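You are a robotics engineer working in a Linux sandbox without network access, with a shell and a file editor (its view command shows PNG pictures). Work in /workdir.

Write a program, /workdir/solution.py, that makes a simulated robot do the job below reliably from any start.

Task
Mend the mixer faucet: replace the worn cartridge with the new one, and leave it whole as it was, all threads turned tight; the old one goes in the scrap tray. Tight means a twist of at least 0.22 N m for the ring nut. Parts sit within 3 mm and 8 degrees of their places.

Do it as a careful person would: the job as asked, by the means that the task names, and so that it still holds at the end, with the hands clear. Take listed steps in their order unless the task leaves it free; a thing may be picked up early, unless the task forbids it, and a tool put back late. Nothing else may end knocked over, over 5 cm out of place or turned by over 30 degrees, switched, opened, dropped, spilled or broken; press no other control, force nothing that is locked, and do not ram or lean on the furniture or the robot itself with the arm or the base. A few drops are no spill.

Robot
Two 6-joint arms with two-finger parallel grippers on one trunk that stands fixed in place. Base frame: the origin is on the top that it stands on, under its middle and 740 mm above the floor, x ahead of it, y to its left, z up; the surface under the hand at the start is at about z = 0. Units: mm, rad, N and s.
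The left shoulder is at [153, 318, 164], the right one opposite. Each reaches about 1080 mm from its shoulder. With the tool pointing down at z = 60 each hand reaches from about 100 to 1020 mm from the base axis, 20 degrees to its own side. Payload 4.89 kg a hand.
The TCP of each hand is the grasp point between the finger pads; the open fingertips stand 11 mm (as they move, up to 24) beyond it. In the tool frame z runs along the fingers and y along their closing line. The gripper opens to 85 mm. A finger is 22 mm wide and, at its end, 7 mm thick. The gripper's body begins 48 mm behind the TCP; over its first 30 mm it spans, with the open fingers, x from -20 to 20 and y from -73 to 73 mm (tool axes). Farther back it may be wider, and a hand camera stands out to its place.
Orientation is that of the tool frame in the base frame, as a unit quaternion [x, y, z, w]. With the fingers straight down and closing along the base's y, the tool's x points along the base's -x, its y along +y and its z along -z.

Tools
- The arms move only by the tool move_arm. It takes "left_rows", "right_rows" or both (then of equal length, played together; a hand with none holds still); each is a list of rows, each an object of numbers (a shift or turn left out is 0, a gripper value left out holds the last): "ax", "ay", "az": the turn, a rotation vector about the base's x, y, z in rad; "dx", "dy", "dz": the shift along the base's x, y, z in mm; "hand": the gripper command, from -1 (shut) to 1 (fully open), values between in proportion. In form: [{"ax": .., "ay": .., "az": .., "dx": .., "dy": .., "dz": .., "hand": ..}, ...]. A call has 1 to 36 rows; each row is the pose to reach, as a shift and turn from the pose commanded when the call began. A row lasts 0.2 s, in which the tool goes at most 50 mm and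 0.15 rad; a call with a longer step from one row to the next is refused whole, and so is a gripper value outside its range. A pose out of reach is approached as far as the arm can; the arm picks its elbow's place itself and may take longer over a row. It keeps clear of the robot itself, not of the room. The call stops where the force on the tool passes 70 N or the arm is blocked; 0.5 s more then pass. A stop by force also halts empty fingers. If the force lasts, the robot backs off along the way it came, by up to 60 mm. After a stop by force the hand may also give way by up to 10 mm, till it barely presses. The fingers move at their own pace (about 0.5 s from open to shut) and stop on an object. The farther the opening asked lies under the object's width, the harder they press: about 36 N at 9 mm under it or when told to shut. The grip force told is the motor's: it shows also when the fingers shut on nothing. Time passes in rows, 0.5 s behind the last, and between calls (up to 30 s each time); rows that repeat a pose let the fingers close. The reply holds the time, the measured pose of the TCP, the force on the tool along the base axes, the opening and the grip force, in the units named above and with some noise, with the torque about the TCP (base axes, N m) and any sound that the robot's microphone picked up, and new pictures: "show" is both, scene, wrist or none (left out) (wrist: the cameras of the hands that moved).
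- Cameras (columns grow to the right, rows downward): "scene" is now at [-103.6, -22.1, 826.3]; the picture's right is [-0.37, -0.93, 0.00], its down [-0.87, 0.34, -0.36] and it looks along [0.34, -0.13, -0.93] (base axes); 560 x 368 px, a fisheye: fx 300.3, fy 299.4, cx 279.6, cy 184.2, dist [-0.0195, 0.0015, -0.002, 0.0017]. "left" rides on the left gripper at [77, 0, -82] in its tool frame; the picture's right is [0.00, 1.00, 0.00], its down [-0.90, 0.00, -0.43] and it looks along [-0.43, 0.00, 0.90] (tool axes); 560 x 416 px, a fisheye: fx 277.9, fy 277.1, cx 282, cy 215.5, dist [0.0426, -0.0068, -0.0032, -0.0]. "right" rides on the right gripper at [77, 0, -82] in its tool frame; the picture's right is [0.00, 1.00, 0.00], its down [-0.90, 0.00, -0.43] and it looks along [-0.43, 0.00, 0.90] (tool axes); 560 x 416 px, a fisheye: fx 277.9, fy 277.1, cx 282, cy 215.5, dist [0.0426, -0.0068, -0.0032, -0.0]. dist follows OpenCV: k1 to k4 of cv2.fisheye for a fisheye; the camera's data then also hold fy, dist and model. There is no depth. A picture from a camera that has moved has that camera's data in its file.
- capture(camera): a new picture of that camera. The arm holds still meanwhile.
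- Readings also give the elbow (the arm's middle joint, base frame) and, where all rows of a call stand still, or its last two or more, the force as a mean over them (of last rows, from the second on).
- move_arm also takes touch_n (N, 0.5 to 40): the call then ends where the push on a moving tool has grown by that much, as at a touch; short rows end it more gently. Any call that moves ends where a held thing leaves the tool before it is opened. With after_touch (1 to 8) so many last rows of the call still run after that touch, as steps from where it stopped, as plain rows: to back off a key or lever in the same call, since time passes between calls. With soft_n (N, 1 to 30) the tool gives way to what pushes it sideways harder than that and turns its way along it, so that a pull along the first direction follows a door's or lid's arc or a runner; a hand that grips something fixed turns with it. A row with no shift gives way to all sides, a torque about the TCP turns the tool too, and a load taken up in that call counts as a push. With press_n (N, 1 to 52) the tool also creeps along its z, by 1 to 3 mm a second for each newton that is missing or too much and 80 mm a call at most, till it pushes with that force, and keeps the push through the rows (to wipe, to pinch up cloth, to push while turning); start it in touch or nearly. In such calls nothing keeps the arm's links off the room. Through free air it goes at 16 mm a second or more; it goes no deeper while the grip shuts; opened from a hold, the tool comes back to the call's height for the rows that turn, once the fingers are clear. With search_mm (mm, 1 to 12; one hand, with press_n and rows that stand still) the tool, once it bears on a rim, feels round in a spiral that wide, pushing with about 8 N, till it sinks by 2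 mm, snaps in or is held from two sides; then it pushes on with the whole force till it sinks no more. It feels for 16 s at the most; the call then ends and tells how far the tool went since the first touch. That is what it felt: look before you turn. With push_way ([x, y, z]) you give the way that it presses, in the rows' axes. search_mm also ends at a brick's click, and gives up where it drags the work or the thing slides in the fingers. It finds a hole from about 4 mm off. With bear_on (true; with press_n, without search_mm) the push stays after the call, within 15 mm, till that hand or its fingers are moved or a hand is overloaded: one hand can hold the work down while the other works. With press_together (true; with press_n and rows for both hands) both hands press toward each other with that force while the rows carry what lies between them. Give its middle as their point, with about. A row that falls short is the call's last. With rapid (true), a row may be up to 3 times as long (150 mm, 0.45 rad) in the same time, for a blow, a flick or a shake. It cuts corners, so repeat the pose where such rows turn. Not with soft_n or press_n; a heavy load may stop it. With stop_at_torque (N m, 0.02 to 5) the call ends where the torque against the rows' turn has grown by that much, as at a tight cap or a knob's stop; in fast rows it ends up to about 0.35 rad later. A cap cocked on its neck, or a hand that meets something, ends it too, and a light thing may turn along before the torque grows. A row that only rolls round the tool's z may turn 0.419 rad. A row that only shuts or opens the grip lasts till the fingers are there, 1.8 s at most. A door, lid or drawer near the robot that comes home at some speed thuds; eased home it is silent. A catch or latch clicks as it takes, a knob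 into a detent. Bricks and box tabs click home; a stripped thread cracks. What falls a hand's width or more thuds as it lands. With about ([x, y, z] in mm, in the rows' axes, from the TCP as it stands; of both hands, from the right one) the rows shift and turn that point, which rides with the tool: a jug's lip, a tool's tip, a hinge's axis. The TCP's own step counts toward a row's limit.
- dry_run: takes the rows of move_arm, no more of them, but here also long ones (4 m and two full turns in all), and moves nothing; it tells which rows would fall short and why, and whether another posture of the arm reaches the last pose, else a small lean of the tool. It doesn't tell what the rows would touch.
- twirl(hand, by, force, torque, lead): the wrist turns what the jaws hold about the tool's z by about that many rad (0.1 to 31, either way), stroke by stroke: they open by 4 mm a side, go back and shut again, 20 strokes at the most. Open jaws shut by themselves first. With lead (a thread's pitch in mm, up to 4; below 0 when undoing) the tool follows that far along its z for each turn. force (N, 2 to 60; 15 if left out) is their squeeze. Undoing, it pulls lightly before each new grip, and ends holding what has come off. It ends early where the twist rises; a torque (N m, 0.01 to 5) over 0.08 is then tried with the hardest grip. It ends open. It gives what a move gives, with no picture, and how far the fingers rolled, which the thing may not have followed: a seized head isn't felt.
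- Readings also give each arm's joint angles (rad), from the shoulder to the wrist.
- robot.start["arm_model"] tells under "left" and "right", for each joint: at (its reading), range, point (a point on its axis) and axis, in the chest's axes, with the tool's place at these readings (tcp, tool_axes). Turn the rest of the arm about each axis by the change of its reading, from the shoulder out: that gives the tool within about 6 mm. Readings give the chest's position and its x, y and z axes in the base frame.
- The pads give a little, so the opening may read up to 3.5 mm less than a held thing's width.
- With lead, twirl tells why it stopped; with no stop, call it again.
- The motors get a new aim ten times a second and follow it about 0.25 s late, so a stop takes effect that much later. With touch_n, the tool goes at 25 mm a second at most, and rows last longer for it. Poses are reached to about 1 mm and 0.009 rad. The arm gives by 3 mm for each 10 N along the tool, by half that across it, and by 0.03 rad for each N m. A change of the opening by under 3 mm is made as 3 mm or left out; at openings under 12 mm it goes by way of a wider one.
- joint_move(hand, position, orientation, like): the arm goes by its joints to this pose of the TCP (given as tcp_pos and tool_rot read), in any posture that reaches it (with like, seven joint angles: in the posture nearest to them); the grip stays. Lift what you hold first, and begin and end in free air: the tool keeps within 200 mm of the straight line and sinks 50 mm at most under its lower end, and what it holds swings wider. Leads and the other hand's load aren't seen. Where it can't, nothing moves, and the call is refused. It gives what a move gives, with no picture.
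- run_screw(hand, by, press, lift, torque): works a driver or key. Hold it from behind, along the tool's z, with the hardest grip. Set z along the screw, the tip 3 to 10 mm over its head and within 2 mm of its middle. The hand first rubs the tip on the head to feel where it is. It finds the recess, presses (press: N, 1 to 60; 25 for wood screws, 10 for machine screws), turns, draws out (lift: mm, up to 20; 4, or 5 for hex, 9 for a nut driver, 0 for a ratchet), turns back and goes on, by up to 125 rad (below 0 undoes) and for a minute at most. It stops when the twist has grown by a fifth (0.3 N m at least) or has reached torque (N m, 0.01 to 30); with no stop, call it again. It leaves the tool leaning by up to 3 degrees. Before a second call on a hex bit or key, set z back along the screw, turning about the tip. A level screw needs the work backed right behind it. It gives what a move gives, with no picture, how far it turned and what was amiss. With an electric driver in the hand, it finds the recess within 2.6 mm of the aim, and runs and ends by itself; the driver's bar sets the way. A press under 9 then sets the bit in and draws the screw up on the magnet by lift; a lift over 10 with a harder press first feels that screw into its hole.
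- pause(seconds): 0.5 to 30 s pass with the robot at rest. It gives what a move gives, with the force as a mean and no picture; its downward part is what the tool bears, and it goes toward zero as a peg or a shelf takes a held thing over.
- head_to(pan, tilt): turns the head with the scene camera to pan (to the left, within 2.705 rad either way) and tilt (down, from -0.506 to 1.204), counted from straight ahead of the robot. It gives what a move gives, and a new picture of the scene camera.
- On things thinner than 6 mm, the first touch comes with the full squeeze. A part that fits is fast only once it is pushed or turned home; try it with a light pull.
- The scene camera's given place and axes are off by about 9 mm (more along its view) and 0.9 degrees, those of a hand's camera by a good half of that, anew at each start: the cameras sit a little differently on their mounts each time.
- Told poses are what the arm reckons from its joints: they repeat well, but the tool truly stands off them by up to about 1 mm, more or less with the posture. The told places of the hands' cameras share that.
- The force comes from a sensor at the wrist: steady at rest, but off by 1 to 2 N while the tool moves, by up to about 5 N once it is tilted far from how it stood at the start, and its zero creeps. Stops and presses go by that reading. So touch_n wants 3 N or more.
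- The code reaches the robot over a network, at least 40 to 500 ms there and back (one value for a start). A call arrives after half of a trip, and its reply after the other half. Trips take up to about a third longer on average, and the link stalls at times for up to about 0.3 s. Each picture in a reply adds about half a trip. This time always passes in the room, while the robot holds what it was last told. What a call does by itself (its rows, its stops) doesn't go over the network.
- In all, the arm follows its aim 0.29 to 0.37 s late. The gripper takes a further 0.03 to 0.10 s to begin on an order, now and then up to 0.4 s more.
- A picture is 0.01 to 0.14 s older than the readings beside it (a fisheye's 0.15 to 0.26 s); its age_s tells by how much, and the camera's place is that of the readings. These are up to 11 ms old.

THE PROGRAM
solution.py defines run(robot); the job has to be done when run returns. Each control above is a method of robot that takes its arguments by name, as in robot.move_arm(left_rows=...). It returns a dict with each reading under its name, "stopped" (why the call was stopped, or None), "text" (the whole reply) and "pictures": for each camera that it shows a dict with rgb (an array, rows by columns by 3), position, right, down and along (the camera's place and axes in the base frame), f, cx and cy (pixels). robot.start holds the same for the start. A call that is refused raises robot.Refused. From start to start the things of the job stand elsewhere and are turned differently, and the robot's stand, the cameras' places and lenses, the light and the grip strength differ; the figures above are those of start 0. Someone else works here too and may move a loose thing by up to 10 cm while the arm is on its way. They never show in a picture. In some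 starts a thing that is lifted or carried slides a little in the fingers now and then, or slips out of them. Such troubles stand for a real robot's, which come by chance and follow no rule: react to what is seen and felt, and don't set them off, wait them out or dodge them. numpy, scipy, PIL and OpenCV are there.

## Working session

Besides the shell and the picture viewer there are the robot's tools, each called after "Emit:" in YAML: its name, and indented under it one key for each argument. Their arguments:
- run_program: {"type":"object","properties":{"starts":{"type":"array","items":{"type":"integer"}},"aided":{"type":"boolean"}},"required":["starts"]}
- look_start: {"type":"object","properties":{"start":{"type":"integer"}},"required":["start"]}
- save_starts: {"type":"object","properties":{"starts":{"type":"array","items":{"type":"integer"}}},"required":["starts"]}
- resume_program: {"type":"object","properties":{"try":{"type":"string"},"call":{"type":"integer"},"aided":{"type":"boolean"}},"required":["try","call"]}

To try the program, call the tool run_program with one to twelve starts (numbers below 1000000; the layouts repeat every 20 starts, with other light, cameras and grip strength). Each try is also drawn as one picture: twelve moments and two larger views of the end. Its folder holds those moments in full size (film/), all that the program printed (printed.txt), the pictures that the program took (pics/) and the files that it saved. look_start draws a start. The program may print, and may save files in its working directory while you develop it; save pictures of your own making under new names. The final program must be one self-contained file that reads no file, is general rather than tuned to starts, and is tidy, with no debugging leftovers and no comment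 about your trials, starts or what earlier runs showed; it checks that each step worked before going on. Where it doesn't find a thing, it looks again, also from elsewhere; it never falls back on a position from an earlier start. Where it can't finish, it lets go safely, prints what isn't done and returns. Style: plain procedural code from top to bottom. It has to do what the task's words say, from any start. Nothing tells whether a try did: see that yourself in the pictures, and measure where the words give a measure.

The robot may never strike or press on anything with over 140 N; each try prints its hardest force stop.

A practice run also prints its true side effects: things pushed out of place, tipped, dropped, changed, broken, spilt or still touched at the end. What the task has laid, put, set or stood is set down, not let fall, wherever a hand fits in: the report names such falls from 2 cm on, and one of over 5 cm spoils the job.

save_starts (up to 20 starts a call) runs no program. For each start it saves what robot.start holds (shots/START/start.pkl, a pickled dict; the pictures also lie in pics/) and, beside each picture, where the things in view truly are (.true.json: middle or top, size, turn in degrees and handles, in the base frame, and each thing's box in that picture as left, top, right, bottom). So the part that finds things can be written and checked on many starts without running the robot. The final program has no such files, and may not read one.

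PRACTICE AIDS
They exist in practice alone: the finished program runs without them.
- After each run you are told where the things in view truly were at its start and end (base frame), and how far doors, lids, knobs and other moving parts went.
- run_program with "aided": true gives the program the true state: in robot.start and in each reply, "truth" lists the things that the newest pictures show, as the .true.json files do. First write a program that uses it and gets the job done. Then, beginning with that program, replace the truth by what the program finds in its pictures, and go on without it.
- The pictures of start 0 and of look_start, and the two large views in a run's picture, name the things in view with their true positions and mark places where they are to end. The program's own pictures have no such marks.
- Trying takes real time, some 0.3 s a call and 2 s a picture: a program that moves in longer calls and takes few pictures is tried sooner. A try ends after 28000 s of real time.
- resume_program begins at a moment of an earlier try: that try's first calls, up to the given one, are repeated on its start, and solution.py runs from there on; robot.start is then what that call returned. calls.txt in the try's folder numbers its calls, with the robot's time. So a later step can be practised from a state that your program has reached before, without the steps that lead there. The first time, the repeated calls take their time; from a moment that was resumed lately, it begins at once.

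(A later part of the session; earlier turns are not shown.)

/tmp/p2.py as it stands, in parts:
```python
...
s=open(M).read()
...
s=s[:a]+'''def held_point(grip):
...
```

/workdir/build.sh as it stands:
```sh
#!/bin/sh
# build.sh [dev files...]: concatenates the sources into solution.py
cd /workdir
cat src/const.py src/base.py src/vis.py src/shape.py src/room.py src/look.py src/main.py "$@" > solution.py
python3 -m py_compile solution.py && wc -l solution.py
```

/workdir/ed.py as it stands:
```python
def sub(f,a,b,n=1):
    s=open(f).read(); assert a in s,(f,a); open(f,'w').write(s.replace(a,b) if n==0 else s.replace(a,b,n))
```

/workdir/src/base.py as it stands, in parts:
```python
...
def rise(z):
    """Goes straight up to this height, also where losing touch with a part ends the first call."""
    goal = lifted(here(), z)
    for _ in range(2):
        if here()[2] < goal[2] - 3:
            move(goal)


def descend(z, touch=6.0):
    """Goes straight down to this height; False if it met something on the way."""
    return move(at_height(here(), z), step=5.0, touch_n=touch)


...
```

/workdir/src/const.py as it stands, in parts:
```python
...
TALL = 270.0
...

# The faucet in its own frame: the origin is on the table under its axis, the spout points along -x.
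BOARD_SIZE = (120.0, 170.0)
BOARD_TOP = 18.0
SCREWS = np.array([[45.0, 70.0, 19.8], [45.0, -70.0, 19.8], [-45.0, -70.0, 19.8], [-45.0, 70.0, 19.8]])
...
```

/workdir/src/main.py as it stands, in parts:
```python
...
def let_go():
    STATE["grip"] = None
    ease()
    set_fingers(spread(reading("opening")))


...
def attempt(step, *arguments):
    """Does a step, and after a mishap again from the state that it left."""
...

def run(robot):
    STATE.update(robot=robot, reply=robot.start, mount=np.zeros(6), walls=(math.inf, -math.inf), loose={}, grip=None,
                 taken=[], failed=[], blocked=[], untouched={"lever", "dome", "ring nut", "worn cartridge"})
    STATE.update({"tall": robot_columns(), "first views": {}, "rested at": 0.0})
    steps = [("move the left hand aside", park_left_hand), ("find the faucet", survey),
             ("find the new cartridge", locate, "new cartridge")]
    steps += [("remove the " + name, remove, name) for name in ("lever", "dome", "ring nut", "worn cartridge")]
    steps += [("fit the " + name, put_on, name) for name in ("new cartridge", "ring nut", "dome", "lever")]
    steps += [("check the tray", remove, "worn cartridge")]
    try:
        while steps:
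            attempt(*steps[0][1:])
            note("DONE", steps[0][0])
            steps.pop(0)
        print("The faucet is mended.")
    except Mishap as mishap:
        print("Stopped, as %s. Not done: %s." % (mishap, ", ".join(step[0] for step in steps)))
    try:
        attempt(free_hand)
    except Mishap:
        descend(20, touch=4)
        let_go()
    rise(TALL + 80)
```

```bash
cd /workdir && cat src/vis.py src/shape.py
```

```text
# ---------------------------------------------------------------- pictures

def make_view(picture):
    """A picture with its camera's pose, and its colours as log ratios of red and blue to green."""
    rgb = cv2.GaussianBlur(np.asarray(picture["rgb"], np.float32), (0, 0), 0.6) + 4
    colour = np.dstack([np.log(rgb[..., 0] / rgb[..., 1]), np.log(rgb[..., 2] / rgb[..., 1]), np.log(rgb.mean(2))])
    axes = np.array([picture["right"], picture["down"], picture["along"]], float).T
    return {"colour": colour, "axes": Rotation.from_matrix(axes), "place": np.array(picture["position"], float),
            "focal": np.array([picture["f"], picture["fy"]]), "centre": np.array([picture["cx"], picture["cy"]]),
            "dist": np.array(picture["dist"], float)}


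def camera_pose(view, mount=None):
    mount = STATE["mount"] if mount is None else mount
    return view["place"] + view["axes"].apply(mount[:3]), view["axes"] * Rotation.from_rotvec(mount[3:])


def project(view, points, mount=None):
    place, axes = camera_pose(view, mount)
    local = (np.asarray(points, float) - place) @ axes.as_matrix()
    radius = np.hypot(local[..., 0], local[..., 1]) + 1e-9
    angle = np.arctan2(radius, local[..., 2])
    bent = angle * np.polyval([*view["dist"][::-1], 1.0], np.minimum(angle, 1.3) ** 2)
    return view["centre"] + view["focal"] * local[..., :2] * (bent / radius)[..., None]


def sample(view, points):
    """Red, blue and brightness at these points, each counted from the table's; black where the picture ends.

    If the view comes with an earlier one from the same place, whatever has not changed since looks like the table.
    """
    pixels = project(view, points).astype(np.float32)
    flat = pixels if pixels.ndim == 3 else pixels.reshape(1, -1, 2)
    values = cv2.remap(view["colour"], flat[..., 0], flat[..., 1], cv2.INTER_LINEAR, borderMode=cv2.BORDER_REPLICATE)
    height, width = view["colour"].shape[:2]
    inside = (pixels > 0).all(-1) & (pixels[..., 0] < width - 1) & (pixels[..., 1] < height - 1)
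    values = values.reshape(pixels.shape[:-1] + (3,)) - STATE["table colour"]
    if "earlier" in view:
        values *= ramp(np.abs(values - sample(view["earlier"], points)) @ (1, 1, 0.5), 0.08, 0.16)[..., None]
    values[~inside] = (0.0, 0.0, -3.0)
    return values


def grid(centre, half, cell, z):
    steps = np.arange(-half, half + cell / 2, cell)
    x, y = np.meshgrid(centre[0] + steps, centre[1] + steps, indexing="ij")
    return np.dstack([x, y, np.full_like(x, z)])


def turned(points, yaw):
    return np.asarray(points, float) @ Rotation.from_euler("z", yaw).as_matrix().T


def ramp(values, low, high):
    return np.clip((values - low) / (high - low), 0, 1).astype(np.float32)


def likeness(colour, kind):
    """How much each sample looks like a material, from 0 to 1."""
    red, blue, light = colour[..., 0], colour[..., 1], colour[..., 2]
    lit = ramp(light, -1.35, -1.05)
    if kind == "table":
        return lit * ramp(np.hypot(red, blue), 0.16, 0.10) * ramp(light, 0.75, 0.6)
    if kind == "wood":
        return lit * ramp(red - blue, 0.35, 0.5) * ramp(red, 0.8, 0.65) * ramp(blue, -0.6, -0.45)
    if kind == "tray":
        return lit * ramp(red, 0.5, 0.7) * ramp(blue, -0.3, -0.15)
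    if kind == "blue":
        return lit * ramp(blue - red, 0.25, 0.5) * ramp(blue, 0.2, 0.35)
    pale = lit * ramp(red - blue, 0.47, 0.4)
    if kind == "chrome":
        return pale * ramp(red, 0.08, 0.16) * ramp(red, 0.5, 0.4) * ramp(blue, -0.12, -0.04) * ramp(blue, 0.35, 0.25)
    if kind == "beige":
        return pale * ramp(red, 0.1, 0.18) * ramp(blue, -0.25, -0.17) * ramp(blue, 0.13, 0.07)
    glare = ramp(light, 0.28, 0.4) * ramp(blue, 0.14, 0.08)
    return lit * ramp(red + 0.35 * blue, 0.32, 0.24) * np.maximum(ramp(blue, -0.2, -0.4), glare)


def table_colour(views):
    """The commonest colour on the top in front of the robot."""
    STATE["table colour"] = np.zeros(3, np.float32)
    values = np.concatenate([sample(view, grid((320, -100), 240, 6, 0)).reshape(-1, 3) for view in views])
    values = values[values[:, 2] > 3.5]
    counts, red, blue = np.histogram2d(values[:, 0], values[:, 1], 100, [[-1, 1], [-1, 1]])
    i, j = np.unravel_index(ndimage.gaussian_filter(counts, 1).argmax(), counts.shape)
    return np.median(values[np.hypot(values[:, 0] - red[i], values[:, 1] - blue[j]) < 0.08], axis=0)


def find_walls(views):
    """The x of the wall in front and the y of the one on the right, from where the bare table ends."""
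    points = grid((500, -400), 450, 5, 0)
    bare = np.max([likeness(sample(view, points), "table") for view in views], axis=0) > 0.5
    patches = ndimage.label(ndimage.binary_opening(bare, iterations=2))[0]
    x, y, _ = np.where((patches == np.bincount(patches[patches > 0], minlength=2).argmax())[..., None], points, 0).T
    return np.percentile(x.max(1), 70), np.percentile(y.min(0), 30) - WALL_GAP


def best_rectangle(inside, outside, points, size):
    """Score, centre and yaw of the rectangle that `inside` fills and `outside` borders; its short side is along yaw."""
    cell = points[1, 0, 0] - points[0, 0, 0]
    patch = grid((0, 0), cell * math.ceil((math.hypot(*size) / 2 + 25) / cell), cell, 0)
    best = (-1.0, None, None)
    for yaw in np.radians(np.arange(-90, 90, 3)):
        edge = (np.abs(turned(patch, -yaw)[..., :2]) - np.array(size) / 2).max(-1)
        fill, border = ramp(edge, cell / 2, -cell / 2), ((edge > 0) & (edge < 14)).astype(np.float32)
        score = (cv2.filter2D(inside, -1, fill / fill.sum() - 0.5 * border / border.sum())
                 * cv2.filter2D(outside, -1, border / border.sum()))
        index = np.unravel_index(score.argmax(), score.shape)
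        if score[index] > best[0]:
            best = (float(score[index]), points[index][:2], yaw)
    return best


def spots(values, points, radius, count=1):
    """The strongest round spots of this radius in a map, as (contrast, place)."""
    cell = points[1, 0, 0] - points[0, 0, 0]
    core = cv2.GaussianBlur(values, (0, 0), 0.45 * radius / cell)
    reach = round(1.75 * radius / cell)
    ring = np.zeros((2 * reach + 1,) * 2, np.uint8)
    cv2.circle(ring, (reach, reach), reach, 1)
    contrast = core - cv2.dilate(cv2.GaussianBlur(values, (0, 0), 0.25 * radius / cell), ring)
    found = []
    for _ in range(count):
        index = np.unravel_index(contrast.argmax(), contrast.shape)
        strength, place = float(contrast[index]), points[index]
        for _ in range(3):
            distance = np.linalg.norm(points - place, axis=-1)
            rim = np.median(values[(distance > 1.4 * radius) & (distance < 2 * radius)])
            weight = ramp(values, rim + 0.3 * max(strength, 0.01), rim + 0.7 * max(strength, 0.01))
            weight = weight * (distance < 1.4 * radius) + 1e-9 * (distance < cell)
            place = (points * weight[..., None]).sum((0, 1)) / weight.sum()
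        contrast[np.linalg.norm(points - points[index], axis=-1) < 2 * radius] = -9
        found.append((strength, place))
    return found


def find_dots(view, centre, z, reach):
    """The places of the red and the blue dot on the lever's head, or None."""
    points = grid(centre, reach + 16, 0.5, z)
    colour = sample(view, points)
    warmth = np.ascontiguousarray(colour[..., 0] - colour[..., 1])
    pairs = [(min(a, b), red, blue) for a, red in spots(np.ascontiguousarray(colour[..., 0]), points, 3.0, 3)
             for b, blue in spots(-warmth, points, 3.0, 3)
             if min(a, b) > 0.12 and abs(np.linalg.norm(red - blue) - math.dist(*DOTS)) < 2.5]
    return max(pairs, key=lambda pair: pair[0])[1:] if pairs else None


def dots_yaw(dots):
    """The yaw of a lever with its dots at these places."""
    across = dots[0] - dots[1]
    return math.atan2(-across[0], across[1])


def find_board(views):
    points = grid((330, 0), 480, 4, BOARD_TOP)
    colours = [sample(view, points) for view in views]
    wood = np.max([likeness(colour, "wood") for colour in colours], axis=0)
    table = np.max([likeness(colour, "table") for colour in colours], axis=0)
    score, centre, yaw = best_rectangle(wood * (1 - table), table, points, BOARD_SIZE)
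    return np.array([*centre, yaw]) if score > 0.3 else None


def board_marks(view, faucet):
    """Pixels of the board's screws (0 to 3) and of the lever's dots (4, 5), as far as they show."""
    marks = {}
    for k, screw in enumerate(turned(SCREWS, faucet[2])):
        points = grid(faucet[:2] + screw[:2], 22, 0.5, screw[2])
        colour = sample(view, points)
        strength, place = spots(np.ascontiguousarray(colour[..., 1] - colour[..., 0]), points, 4.5)[0]
        if strength > 0.15:
            marks[k] = project(view, place)
    dots = find_dots(view, faucet[:2], FAUCET_TOP, 25)
    if dots is not None:
        marks[4], marks[5] = project(view, dots[0]), project(view, dots[1])
    return marks


def fit_faucet(views, faucet):
    """The camera's error on its mount and the faucet's x, y and yaw, from its marks seen from several sides."""
    marks = [board_marks(view, faucet) for view in views]

    def misfit(values):
        points = turned([*SCREWS, *(DOTS + values[9:])], values[8]) + [values[6], values[7], 0]
        errors = [project(view, points[k], values[:6]) - pixel
                  for view, seen in zip(views, marks) for k, pixel in seen.items()]
        return np.concatenate([*errors, values[:3] / 30, values[3:6] / 0.04, values[9:] / 2])

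    if sum(map(len, marks)) < 9:
        raise Mishap("the faucet was not seen well enough")
    fit = least_squares(misfit, [0] * 6 + [*faucet, 0, 0, 0], loss="soft_l1", f_scale=0.5, x_scale="jac")
    if np.median(np.abs(fit.fun[:-9])) > 1:
        raise Mishap("the pictures of the faucet do not agree")
    return fit.x[:6], fit.x[6:9]


def find_tray(views):
    points = grid((330, -50), 450, 3, 14)
    colours = [sample(view, points) for view in views]
    red = np.max([likeness(colour, "tray") for colour in colours], axis=0)
    score, centre, yaw = best_rectangle(red, 1 - red, points, TRAY_SIZE)
    return np.array([*centre, yaw]) if score > 0.45 else None


# ---------------------------------------------------------------- the parts' shapes

@lru_cache
def faces(name):
    """The part's surface as quadrangles, and the material of each."""
    shape = SHAPES[name]
    ring = np.array([[math.cos(angle), math.sin(angle), 0] for angle in np.linspace(0, 2 * math.pi, 33)])
    circles = [radius * ring + [0, 0, z] for radius, z in shape.outline]
    bands = [np.stack([low[:-1], low[1:], high[1:], high[:-1]], axis=1) for low, high in zip(circles, circles[1:])]
    for x0, x1, half, z0, z1 in shape.boxes:
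        low, high = (np.array([[x0, -half, z], [x1, -half, z], [x1, half, z], [x0, half, z]], float) for z in (z0, z1))
        sides = np.stack([low, np.roll(low, -1, 0), np.roll(high, -1, 0), high], axis=1)
        bands.append(np.concatenate([sides, [low[::-1], high]]))
    return np.concatenate(bands), np.repeat(shape.materials, [len(band) for band in bands])


@lru_cache
def surface(name):
    """Points all over the part."""
    u, v = np.meshgrid(np.linspace(0, 1, 11), np.linspace(0, 1, 11))
    weights = np.stack([(1 - u) * (1 - v), u * (1 - v), u * v, (1 - u) * v], axis=-1).reshape(-1, 4)
    points = (weights @ faces(name)[0]).reshape(-1, 3)
    return points[np.unique(np.round(points / 1.5), axis=0, return_index=True)[1]]


def height_of(name):
    return faces(name)[0][..., 2].max()


def diameter_of(name):
    return 2 * max(radius for radius, _ in SHAPES[name].outline)


def is_round(thing):
    return thing.stance in ("upright", "inverted") and thing.name not in ("lever", "new cartridge")


def in_room(thing, points):
    """Points of the part's own frame in the base frame."""
    stance, middle = STANCES[thing.stance].as_matrix(), [0, 0, height_of(thing.name) / 2]
    lowest = ((faces(thing.name)[0] - middle) @ stance.T)[..., 2].min()
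    return turned(np.subtract(points, middle) @ stance.T, thing.yaw) + [thing.x, thing.y, thing.floor - lowest]


def floor_at(place):
    """The height of what a thing at this place rests on: the board, the tray or the table."""
    for pose, size, top in ((STATE["faucet"], BOARD_SIZE, BOARD_TOP), (STATE["tray"], TRAY_SIZE, TRAY_FLOOR)):
        offset = turned([place[0] - pose[0], place[1] - pose[1], 0], -pose[2])
        if (2 * np.abs(offset[:2]) < size).all():
            return top
    return 0.0


def draw(view, thing, kinds, half, cell, z):
    """The part as this view would show it on the plane z: 0 background, 1 unknown, from 2 on the kinds of material.

    Metal that mirrors the table is unknown.
    """
    quads, materials = in_room(thing, faces(thing.name)[0]), faces(thing.name)[1]
    eye = camera_pose(view)[0]
    rays = quads.mean(1) - eye
    distances = np.linalg.norm(rays, axis=1)
    normals = np.cross(quads[:, 2] - quads[:, 0], quads[:, 3] - quads[:, 1])
    facing = (rays * normals).sum(1) / (normals ** 2).sum(1)
    mirrors_table = (rays[:, 2] - 2 * normals[:, 2] * facing) / distances < -0.5
    labels = np.ones(len(quads), int)
    for k, kind in enumerate(kinds):
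        labels[(materials == kind) & ~(mirrors_table & (kind in ("chrome", "brass")))] = k + 2
    flat = eye[:2] + (quads - eye)[..., :2] * (z - eye[2]) / (quads - eye)[..., 2:]
    corners = np.round((flat - [thing.x, thing.y] + half)[..., ::-1] * 16 / cell).astype(np.int32)
    image = np.zeros((round(2 * half / cell) + 1,) * 2, np.uint8)
    for k in np.argsort(-distances):
        if facing[k] < 0:
            cv2.fillConvexPoly(image, corners[k], int(labels[k]), cv2.LINE_8, 4)
    return image


def fit_shape(view, thing, turns, reach, cell):
    """Turns the part by each of these angles and slides it over the picture; gives the best (score, thing)."""
    kinds = list(dict.fromkeys(kind for kind in SHAPES[thing.name].materials if kind))
    half, z = 120 if thing.name == "lever" else 64, thing.floor + 20
    colour = sample(view, grid((thing.x, thing.y), half + reach, cell, z))
    maps = [likeness(colour, kind) for kind in kinds]
    best = (-1.0, thing)
    for turn in turns:
        trial = thing._replace(yaw=thing.yaw + turn)
        labels = draw(view, trial, kinds, half, cell, z)
        scores, weights = [], []
        for k, values in enumerate(maps):
            inside = labels == k + 2
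            distance = cv2.distanceTransform(np.uint8(~inside), cv2.DIST_L2, 3) * cell
            border = np.select([inside, labels == 1, distance < 4, distance < 14], [0, 0.15, 2, 0.5])
            hits, spill = (cv2.matchTemplate(values, np.float32(mask), cv2.TM_CCORR) for mask in (inside, border))
            scores.append(hits / (inside.sum() + spill + 1))
            weights.append(math.sqrt(inside.sum() + 1))
        score = np.average(scores, axis=0, weights=weights)
        i, j = np.unravel_index(score.argmax(), score.shape)
        if score[i, j] > best[0]:
            best = (float(score[i, j]), trial._replace(x=thing.x + i * cell - reach, y=thing.y + j * cell - reach))
    return best


def recognise(view, name, place):
    """The best (score, thing) for this part within a few cm of the place."""
    found = []
    for stance in SHAPES[name].stances:
        thing = Thing(name, place[0], place[1], floor_at(place), 0.0, stance)
        turns = np.zeros(1) if is_round(thing) else np.arange(-15, 15) * math.pi / 15
        thing = fit_shape(view, thing, turns, 50 if name == "lever" else 30, 2.0)[1]
        thing = thing._replace(floor=floor_at((thing.x, thing.y)))
        if name == "new cartridge" and stance == "upright":
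            thing = fit_shape(view, thing, turns[8:23], 4, 0.5)[1]
        found.append(fit_shape(view, thing, turns[np.abs(turns) < 0.7] / 5, 6, 1.0))
    thing = max(found, key=lambda pair: pair[0])[1]
    score, thing = fit_shape(view, thing, [0] if is_round(thing) else np.arange(-2, 3) * 0.012, 2, 0.5)
    if name == "lever" and thing.stance in ("upright", "inverted"):
        dots = find_dots(view, (thing.x, thing.y), thing.floor + height_of(name), 6)
        if dots is None:
            return score, thing._replace(stance="inverted")
        x, y, _ = np.mean(dots, axis=0) - turned(DOTS.mean(0), thing.yaw)
        return score, thing._replace(x=x, y=y, stance="upright")
    return score, thing
```

```bash
cd /workdir && cat src/room.py src/look.py src/dev.py src/x_drop.py lg.py
```

```text
# ---------------------------------------------------------------- room on the table

def block(x_range, y_range, z_range, pose, cell=4):
    """Columns (x, y, bottom, top) that fill a box given in the frame of a thing at pose (x, y, yaw)."""
    x, y = np.meshgrid(*(np.linspace(*span, math.ceil((span[1] - span[0]) / cell) + 1) for span in (x_range, y_range)))
    places = turned(np.c_[x.ravel(), y.ravel(), np.zeros(x.size)], pose[2])[:, :2] + pose[:2]
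    return np.c_[places, np.tile(z_range, (x.size, 1))]


def part_columns(thing):
    points = in_room(thing, surface(thing.name))
    points = points[np.argsort(-points[:, 2])]
    points = points[np.unique(np.round(points[:, :2] / 3), axis=0, return_index=True)[1]]
    return np.insert(points, 2, thing.floor, axis=1)


def loose_columns(skip):
    return [part_columns(thing) for name, thing in STATE["loose"].items() if name != skip]


def fixed_columns():
    """The board, the faucet and the tray's rim."""
    faucet, (board_x, board_y), (tray_x, tray_y) = STATE["faucet"], np.divide(BOARD_SIZE, 2), np.divide(TRAY_SIZE, 2)
    body = block((-28, 28), (-28, 28), (0, FAUCET_TOP), faucet)
    columns = [block((-board_x, board_x), (-board_y, board_y), (0, BOARD_TOP), faucet), block(*SPOUT_BOX, faucet),
               body[np.linalg.norm(body[:, :2] - faucet[:2], axis=1) < 29]]
    if "lever" in STATE["untouched"]:
        columns.append(block((-100, 0), (-12, 12), (FAUCET_TOP - 10, FAUCET_TOP), faucet))
    for yaw, along, across in ((0, tray_x, tray_y), (math.pi / 2, tray_y, tray_x)):
        for turn in (yaw, yaw + math.pi):
            columns.append(block((along - 3, along), (-across, across), (0, TRAY_RIM), STATE["tray"] + (0, 0, turn)))
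    return np.concatenate(columns)


def robot_columns():
    """The feet of the arms, and the trunk's foot with the plate that stands out over it."""
    feet = [block((-85, 85), (-85, 85), (0, TALL), (*arm_base(hand), 0), 10) for hand in ("left", "right")]
    trunk = [block((-40, 40), (-40, 40), (0, TALL), (0, 0, 0), 10), block((40, 66), (-26, 26), (0, 110), (0, 0, 0))]
    return np.concatenate(feet + trunk)


def tall_columns(views):
    """Whatever is not bare table in any view, and does not belong to the job, counts as tall."""
    points = grid((350, -50), 520, 5, 0)
    colours = [sample(view, points) for view in views]
    bare = np.max([likeness(colour, kind) for colour in colours for kind in ("table", "tray", "blue")], axis=0) > 0.5
    places = points[::2, ::2, :2][ndimage.binary_opening(~bare, iterations=2)[::2, ::2]]
    places = places[cKDTree(fixed_columns()[:, :2]).query(places)[0] > 25]
    return np.concatenate([np.c_[places, np.tile((0, TALL), (len(places), 1))], robot_columns()])


def all_columns(skip):
    return np.concatenate([fixed_columns(), *loose_columns(skip), STATE["tall"]])


def clearance(pose, opening, columns, more_balls=()):
    """The least distance from the columns to the hand, to the gap between its fingertips and to any more balls."""
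    fingers = [(x, side * (opening / 2 + out), finger_reach(opening) + z, radius)
               for side in (-1, 1) for x, out, z, radius in FINGER_BALLS]
    gap = [(x, y, finger_reach(opening) - 4, 4) for x in (-6, 6) for y in np.linspace(-opening / 2, opening / 2, 9)]
    balls = np.array([*fingers, *gap, *HAND_BALLS])
    balls[:, :3] = orientation(pose[3], pose[4]).apply(balls[:, :3]) + pose[:3]
    x, y, z, radius = np.array([*balls, *more_balls]).T[..., None]
    squares = (x - columns[:, 0]) ** 2 + (y - columns[:, 1]) ** 2 + (z - np.clip(z, columns[:, 2], columns[:, 3])) ** 2
    return (np.sqrt(squares.min(1, initial=1e6)) - radius[:, 0]).min()


def best_pose(poses, rooms, costs):
    """The index of the best pose that the arm can reach, or None. Room counts for a pose, its cost against it."""
    rooms, poses = np.array(rooms), np.array(poses)
    merits = rooms + 15 * (rooms > 1) - costs - 0.5 * np.abs(poses[:, 3] - here()[3])
    open_poses = rooms > -12
    while open_poses.any():
        best = np.where(open_poses, merits, -math.inf).argmax()
        if route(poses[best]):
            return best
        open_poses &= (np.abs(poses - poses[best]) > (40, 40, 40, 0.2, 0.2)).any(1)
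    return None


def free_spots(thing):
    """Places where this part can rest with room for the hand around it; roomy ones near the faucet come first."""
    faucet = STATE["faucet"]
    places = grid((420, -130), 300, 10, 0).reshape(-1, 3)[:, :2]
    reach = np.linalg.norm(places - arm_base("right"), axis=1)
    places = places[(reach > 300) & (reach < 720) & (places[:, 0] > 180)]
    places = places[[floor_at(place) == 0 for place in places]]
    outline = part_columns(thing._replace(x=0, y=0, yaw=faucet[2]))[::5, :2]
    columns = np.concatenate([all_columns(thing.name), *STATE["taken"]])
    room = np.full(len(places), 70.0)
    for low, high, margin in ((0, 50, 0), (50, math.inf, 35)):
        tree = cKDTree(columns[(columns[:, 3] >= low) & (columns[:, 3] < high), :2])
        room = np.minimum(room, tree.query(places[:, None] + outline[None])[0].min(1) - margin)
    order = np.argsort(0.1 * np.linalg.norm(places - faucet[:2], axis=1) - room)
    if room.max() < 20:
        raise Mishap("there is no free room for the " + thing.name)
    return places[order[room[order] >= 20]]


# ---------------------------------------------------------------- looking

def look_from(pose):
    travel(pose, opening=None if STATE["grip"] else 85)
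    return make_view(command("capture", camera="right")["pictures"]["right"])


def lookout_views():
    """(lookout, view) from high over the table, one after the other."""
    for x, y, yaw in LOOKOUTS:
        if route((x, y, LOOKOUT_Z, yaw, 0)):
            yield (x, y, yaw), look_from((x, y, LOOKOUT_Z, yaw, 0))


def survey():
    """Finds the faucet, the tray and the free room, and works out how the hand camera sits on its mount."""
    for lookout, view in lookout_views():
        STATE["first views"][lookout] = view
        STATE["table colour"] = table_colour(STATE["first views"].values())
        STATE["walls"] = find_walls(STATE["first views"].values())
    views = list(STATE["first views"].values())
    faucet = find_board(views)
    if faucet is None:
        raise Mishap("the faucet was not found")
    close = [look_from((faucet[0], faucet[1] + aside, 240, yaw, 0)) for yaw, aside in ((math.pi, 0), (math.pi / 2, 50), (0, 0))]
    for view in close:
        dots = find_dots(view, faucet[:2], FAUCET_TOP, 25)
        if dots is not None:
            faucet[2] = near_angle(faucet[2], dots_yaw(dots), math.pi)
    for group in (close, close + views):
        STATE["mount"], faucet = fit_faucet(group, faucet)
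    STATE["faucet"], STATE["tray"] = faucet, find_tray(views)
    if STATE["tray"] is None:
        raise Mishap("the tray was not found")
    STATE["tall"], STATE["walls"] = tall_columns(views + close), find_walls(views)
    note("faucet", faucet, STATE["tray"], STATE["mount"], STATE["walls"])


def painted_over(view, name, more_columns=()):
    """The view with the table's colour in the place of the faucet and of the other parts."""
    fixed = fixed_columns()
    columns = np.concatenate([fixed[fixed[:, 3] > TRAY_RIM], *loose_columns(name), *more_columns])
    heights = np.linspace(columns[:, 2], np.minimum(columns[:, 3], camera_pose(view)[0][2] - 40), 5, axis=1)
    pixels = project(view, np.dstack([*np.repeat(columns.T[:2, :, None], 5, axis=2), heights]))
    mask = np.zeros(view["colour"].shape[:2], np.uint8)
    cv2.polylines(mask, np.round(pixels).astype(np.int32), False, 1, 6)
    return {**view, "colour": np.where(mask[..., None], STATE["table colour"], view["colour"])}


def sightings(view, name, centre, reach):
    """(score, thing) for whatever looks like this part around the centre, best first."""
    points = grid(centre, reach, 4, 20)
    values = likeness(sample(view, points), SHAPES[name].materials[0])
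    values[project(view, points)[..., 1] > FINGERTIP_ROW] = 0
    blobs = cv2.GaussianBlur(cv2.morphologyEx(values, cv2.MORPH_OPEN, np.ones((2, 2))), (0, 0), 4)
    peaks = (blobs > 0.1) & (blobs == ndimage.maximum_filter(blobs, 13))
    found = [recognise(view, name, place) for place in points[peaks][np.argsort(-blobs[peaks])[:4]]]
    return sorted(found, key=lambda pair: -pair[0])


def inspect(name, place):
    """Looks closely at a place from its freest side; gives the best (score, thing) for the part there."""
    columns, poses, rooms, costs = all_columns(name), [], [], []
    for back in (0, 70):
        for yaw in hand_yaws(place, period=math.pi / 4):
            pose = np.array([place[0] - back * math.cos(yaw), place[1] - back * math.sin(yaw), HOVER_Z, yaw, 0])
            camera = pose[:3] + orientation(yaw, 0).apply(CAMERA_PLACE)
            poses.append(pose)
            rooms.append(min(clearance(pose, 85, columns, np.linspace((*camera, 10), (*place, 50, 10), 12)), 30))
            costs.append(back / 5)
    best, found = best_pose(poses, rooms, costs), []
    if best is not None:
        tall = STATE["tall"][np.linalg.norm(STATE["tall"][:, :2] - place, axis=1) > 40]
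        found = sightings(painted_over(look_from(poses[best]), name, [tall]), name, place, 100)
    note("sight", name, [(score, *thing[1:]) for score, thing in found[:2]])
    return found[0] if found else (0.0, None)


def candidates(name):
    """Places at which the part seems to lie as seen from the lookouts; most parts only where the table has changed."""
    locate_tray()
    for lookout, view in lookout_views():
        if name != "new cartridge" and lookout in STATE["first views"]:
            view["earlier"] = STATE["first views"][lookout]
        for score, thing in sightings(painted_over(view, name), name, (380, -50), 480)[:2]:
            note("candidate", name, score, thing[1:])
            if score > MAYBE:
                yield thing.x, thing.y


def locate(name):
    """Notes how a loose part rests. It looks where the part was last; failing that, or after a missed grip, all over."""
    last = STATE["loose"].pop(name, None)
    best = inspect(name, (last.x, last.y)) if last else (0.0, None)
    if best[0] < (SURE if STATE["failed"] else LIKELY):
        visited = []
        for place in candidates(name):
            if all(math.dist(place, other) > 20 for other in visited):
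                visited.append(place)
                best = max(best, inspect(name, place), key=lambda pair: pair[0])
            if best[0] > SURE:
                break
    if best[0] < LIKELY:
        raise Mishap("the %s was not found" % name)
    STATE["loose"][name] = best[1]


def locate_tray():
    """Looks whether the tray still stands where it stood, else finds it again."""
    x, y, _ = STATE["tray"]
    pose = lifted((x, y, HOVER_Z, hand_yaws((x, y))[0], 0), 330)
    tray = find_tray([look_from(pose)]) if route(pose) else None
    if tray is None:
        tray = find_tray([view for _, view in lookout_views()])
    if tray is None:
        raise Mishap("the tray was not found")
    STATE["tray"] = tray


# ================================================================ development only
import pickle as _pickle
_LOG = open("log.txt", "w")
_DEV = {"n": 0, "truth": {}, "shots": [], "new": {}}
_command = command


def _fmt(value):
    if isinstance(value, np.ndarray) and value.ndim == 0:
        return "%.2f" % value
    if isinstance(value, (np.ndarray, list, tuple)):
        return "[" + " ".join(_fmt(v) for v in value) + "]"
    if isinstance(value, (float, np.floating)):
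        return "%.2f" % value
    return str(value)


def note(*values):
    _LOG.write("## " + " ".join(_fmt(v) for v in values) + "\n")
    _LOG.flush()


def command(name, **arguments):
    import sys
    reply = _command(name, **arguments)
    _DEV["n"] += 1
    frame, names = sys._getframe(1), []
    while frame and len(names) < 4 and frame.f_code.co_name not in ("run", "attempt"):
        names.append(frame.f_code.co_name)
        frame = frame.f_back
    line = "%d %s" % (_DEV["n"], ">".join(names[::-1]))
    if "right_tcp_pos" in reply:
        pose = here()
        extra = [l[:170] for l in reply["text"].split("\n")
                 if not l.startswith(("time", "left_", "right_", "chest", "head pan", "left joints", "right joints", "stops so far"))]
        if "left_rows" in arguments:
            extra.append("LEFT %s op%s F%s" % (reply["left_tcp_pos"], reply["left_opening"], reply["left_contact_force"]))
        line += " t=%.1f %s y%.1f t%.1f F%s Tz%.2f op%.1f %s" % (
            reply["time"], reply["right_tcp_pos"], math.degrees(pose[3]), math.degrees(pose[4]),
            reply["right_contact_force"], reply["right_torque"][2], reply["right_opening"], extra or "")
    elif name == "dry_run":
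        line += " " + reply["text"][:120]
    if name == "capture":
        _DEV["new"] = {o["name"]: o for o in reply.get("truth", [])}
        _DEV["truth"].update(_DEV["new"])
        _DEV["shots"].append({"call": _DEV["n"], "by": names, "truth": _DEV["new"], "pose": here(),
                              "opening": float(reading("opening")), "loose": {k: tuple(v) for k, v in STATE["loose"].items()},
                              "tray": STATE.get("tray")})
        line += " TRUTH " + "; ".join("%s %s %s/%s" % (o["name"].split()[0][:4] + o["name"].split()[-1][:4], o["centre"], o["yaw"], o["tilt"])
                                for o in _DEV["new"].values() if "centre" in o and o["name"] != "leaflet")
        _pickle.dump({"shots": _DEV["shots"], "state": {k: v for k, v in STATE.items() if k not in ("robot", "reply", "loose", "grip", "failed", "first views")}},
                     open("dev.pkl", "wb"))
    _LOG.write(line + "\n")
    _LOG.flush()
    return reply


# ---------------------------------------------------------------- practice only: let go of parts in mid-air to rehearse the recoveries
_travel, _DROPPED = travel, set()
_DROP_PARTS = {"lever", "dome", "ring nut", "worn cartridge", "new cartridge"}


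def travel(goal, opening=None):
    import sys
    grip, caller = STATE["grip"], sys._getframe(1).f_code.co_name
    if "rng" not in _DEV:
        _DEV["rng"] = np.random.default_rng(int(np.asarray(STATE["robot"].start["pictures"]["scene"]["rgb"], np.int64).sum()))
    rng = _DEV["rng"]
    if grip and caller in ("set_down", "lower_on") and grip.thing.name in _DROP_PARTS - _DROPPED and rng.random() < 0.6:
        _DROPPED.add(grip.thing.name)
        poses = steps_through(route(goal), 40.0, 0.125)
        poses = poses[:max(1, int(rng.uniform(0.15, 0.95) * len(poses)))]
        last = poses[-1].copy()
        last[2] = max(last[2], 150 if math.dist(last[:2], STATE["faucet"][:2]) > 150 else 235)
        last[4] += rng.uniform(-0.6, 0.6)
        move(*poses[:-1], last)
        note("DROP", grip.thing.name, here())
        set_fingers(spread(grip.width))
        set_fingers(grip.width - 10)
        raise Mishap("deliberate drop of the " + grip.thing.name)
    return _travel(goal, opening)
"""lg.py RUN 'pattern' [after] [before]: compact log excerpt"""
import sys,re
run,pat=sys.argv[1],sys.argv[2]; after=int(sys.argv[3]) if len(sys.argv)>3 else 30; before=int(sys.argv[4]) if len(sys.argv)>4 else 0
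keep=sys.argv[5] if len(sys.argv)>5 else None
L=open(f'/workdir/runs/{run}/log.txt').read().split('\n')
i=next(k for k,l in enumerate(L) if re.search(pat,l))
for l in L[max(0,i-before):i+after]:
    if 'every row is in reach' in l: continue
    if ' TRUTH ' in l:
        h,t=l.split(' TRUTH '); l=h.split()[0]+' T '+'; '.join(x for x in t.split('; ') if not keep or re.search(keep,x))
    l=re.sub(r"; the commanded pose[^']*?(['\"]|$)","",l); l=re.sub(r"s line, as far along as the tool got","",l)
    l=l.replace('the force on the tool changed by as much as was asked','TOUCH').replace('(right hand)','').replace('right hand would fall short','SHORT')
    l=re.sub(r' t=[\d.]+','',l); l=re.sub(r' Tz[-\d.]+','',l); l=l.replace('>move ',' ').replace('>set_fingers','')
    print(l[:210])
```

```bash
cd /workdir && python3 - <<'E'
from ed import sub
sub('src/main.py','''def run(robot):
''','''def withdraw():
    """Leaves the hand empty and high; what cannot be put away is lowered till it rests where it is."""
    try:
        attempt(free_hand)
    except Mishap:
        descend(20, touch=4)
        let_go()
    rise(TALL + 80)


def run(robot):
''')
sub('src/main.py','''    try:
        attempt(free_hand)
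    except Mishap:
        descend(20, touch=4)
        let_go()
    rise(TALL + 80)
''' if False else '''        print("Stopped, as %s. Not done: %s." % (mishap, ", ".join(step[0] for step in steps)))
    try:
        attempt(free_hand)
    except Mishap:
        descend(20, touch=4)
        let_go()
    rise(TALL + 80)
''','''        print("Stopped, as %s. Not done: %s." % (mishap, ", ".join(step[0] for step in steps)))
    try:
        withdraw()
    except Mishap as mishap:
        print("The hand is not clear, as %s." % mishap)
''')
sub('src/const.py','''the spout points along -x.
''','''the spout points along -x.
# The spout's box is its range in x, y and z; the dots are the red and the blue one on the lever's head.
''')
E
cat ed.py; tail -40 src/main.py; ./build.sh src/dev.py
```

```text
def sub(f,a,b,n=1):
    s=open(f).read(); assert a in s,(f,a); open(f,'w').write(s.replace(a,b) if n==0 else s.replace(a,b,n))
                free_hand()
            return step(*arguments)
        except Mishap as mishap:
            note("MISHAP", mishap)
            if tries == TRIES:
                raise
            print("Trying again:", mishap)


def withdraw():
    """Leaves the hand empty and high; what cannot be put away is lowered till it rests where it is."""
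    try:
        attempt(free_hand)
    except Mishap:
        descend(20, touch=4)
        let_go()
    rise(TALL + 80)


def run(robot):
    STATE.update(robot=robot, reply=robot.start, mount=np.zeros(6), walls=(math.inf, -math.inf), loose={}, grip=None,
                 taken=[], failed=[], blocked=[], untouched={"lever", "dome", "ring nut", "worn cartridge"})
    STATE.update({"tall": robot_columns(), "first views": {}, "rested at": 0.0})
    steps = [("move the left hand aside", park_left_hand), ("find the faucet", survey),
             ("find the new cartridge", locate, "new cartridge")]
    steps += [("remove the " + name, remove, name) for name in ("lever", "dome", "ring nut", "worn cartridge")]
    steps += [("fit the " + name, put_on, name) for name in ("new cartridge", "ring nut", "dome", "lever")]
    steps += [("check the tray", remove, "worn cartridge")]
    try:
        while steps:
            attempt(*steps[0][1:])
            note("DONE", steps[0][0])
            steps.pop(0)
        print("The faucet is mended.")
    except Mishap as mishap:
        print("Stopped, as %s. Not done: %s." % (mishap, ", ".join(step[0] for step in steps)))
    try:
        withdraw()
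    except Mishap as mishap:
        print("The hand is not clear, as %s." % mishap)
1489 solution.py
```

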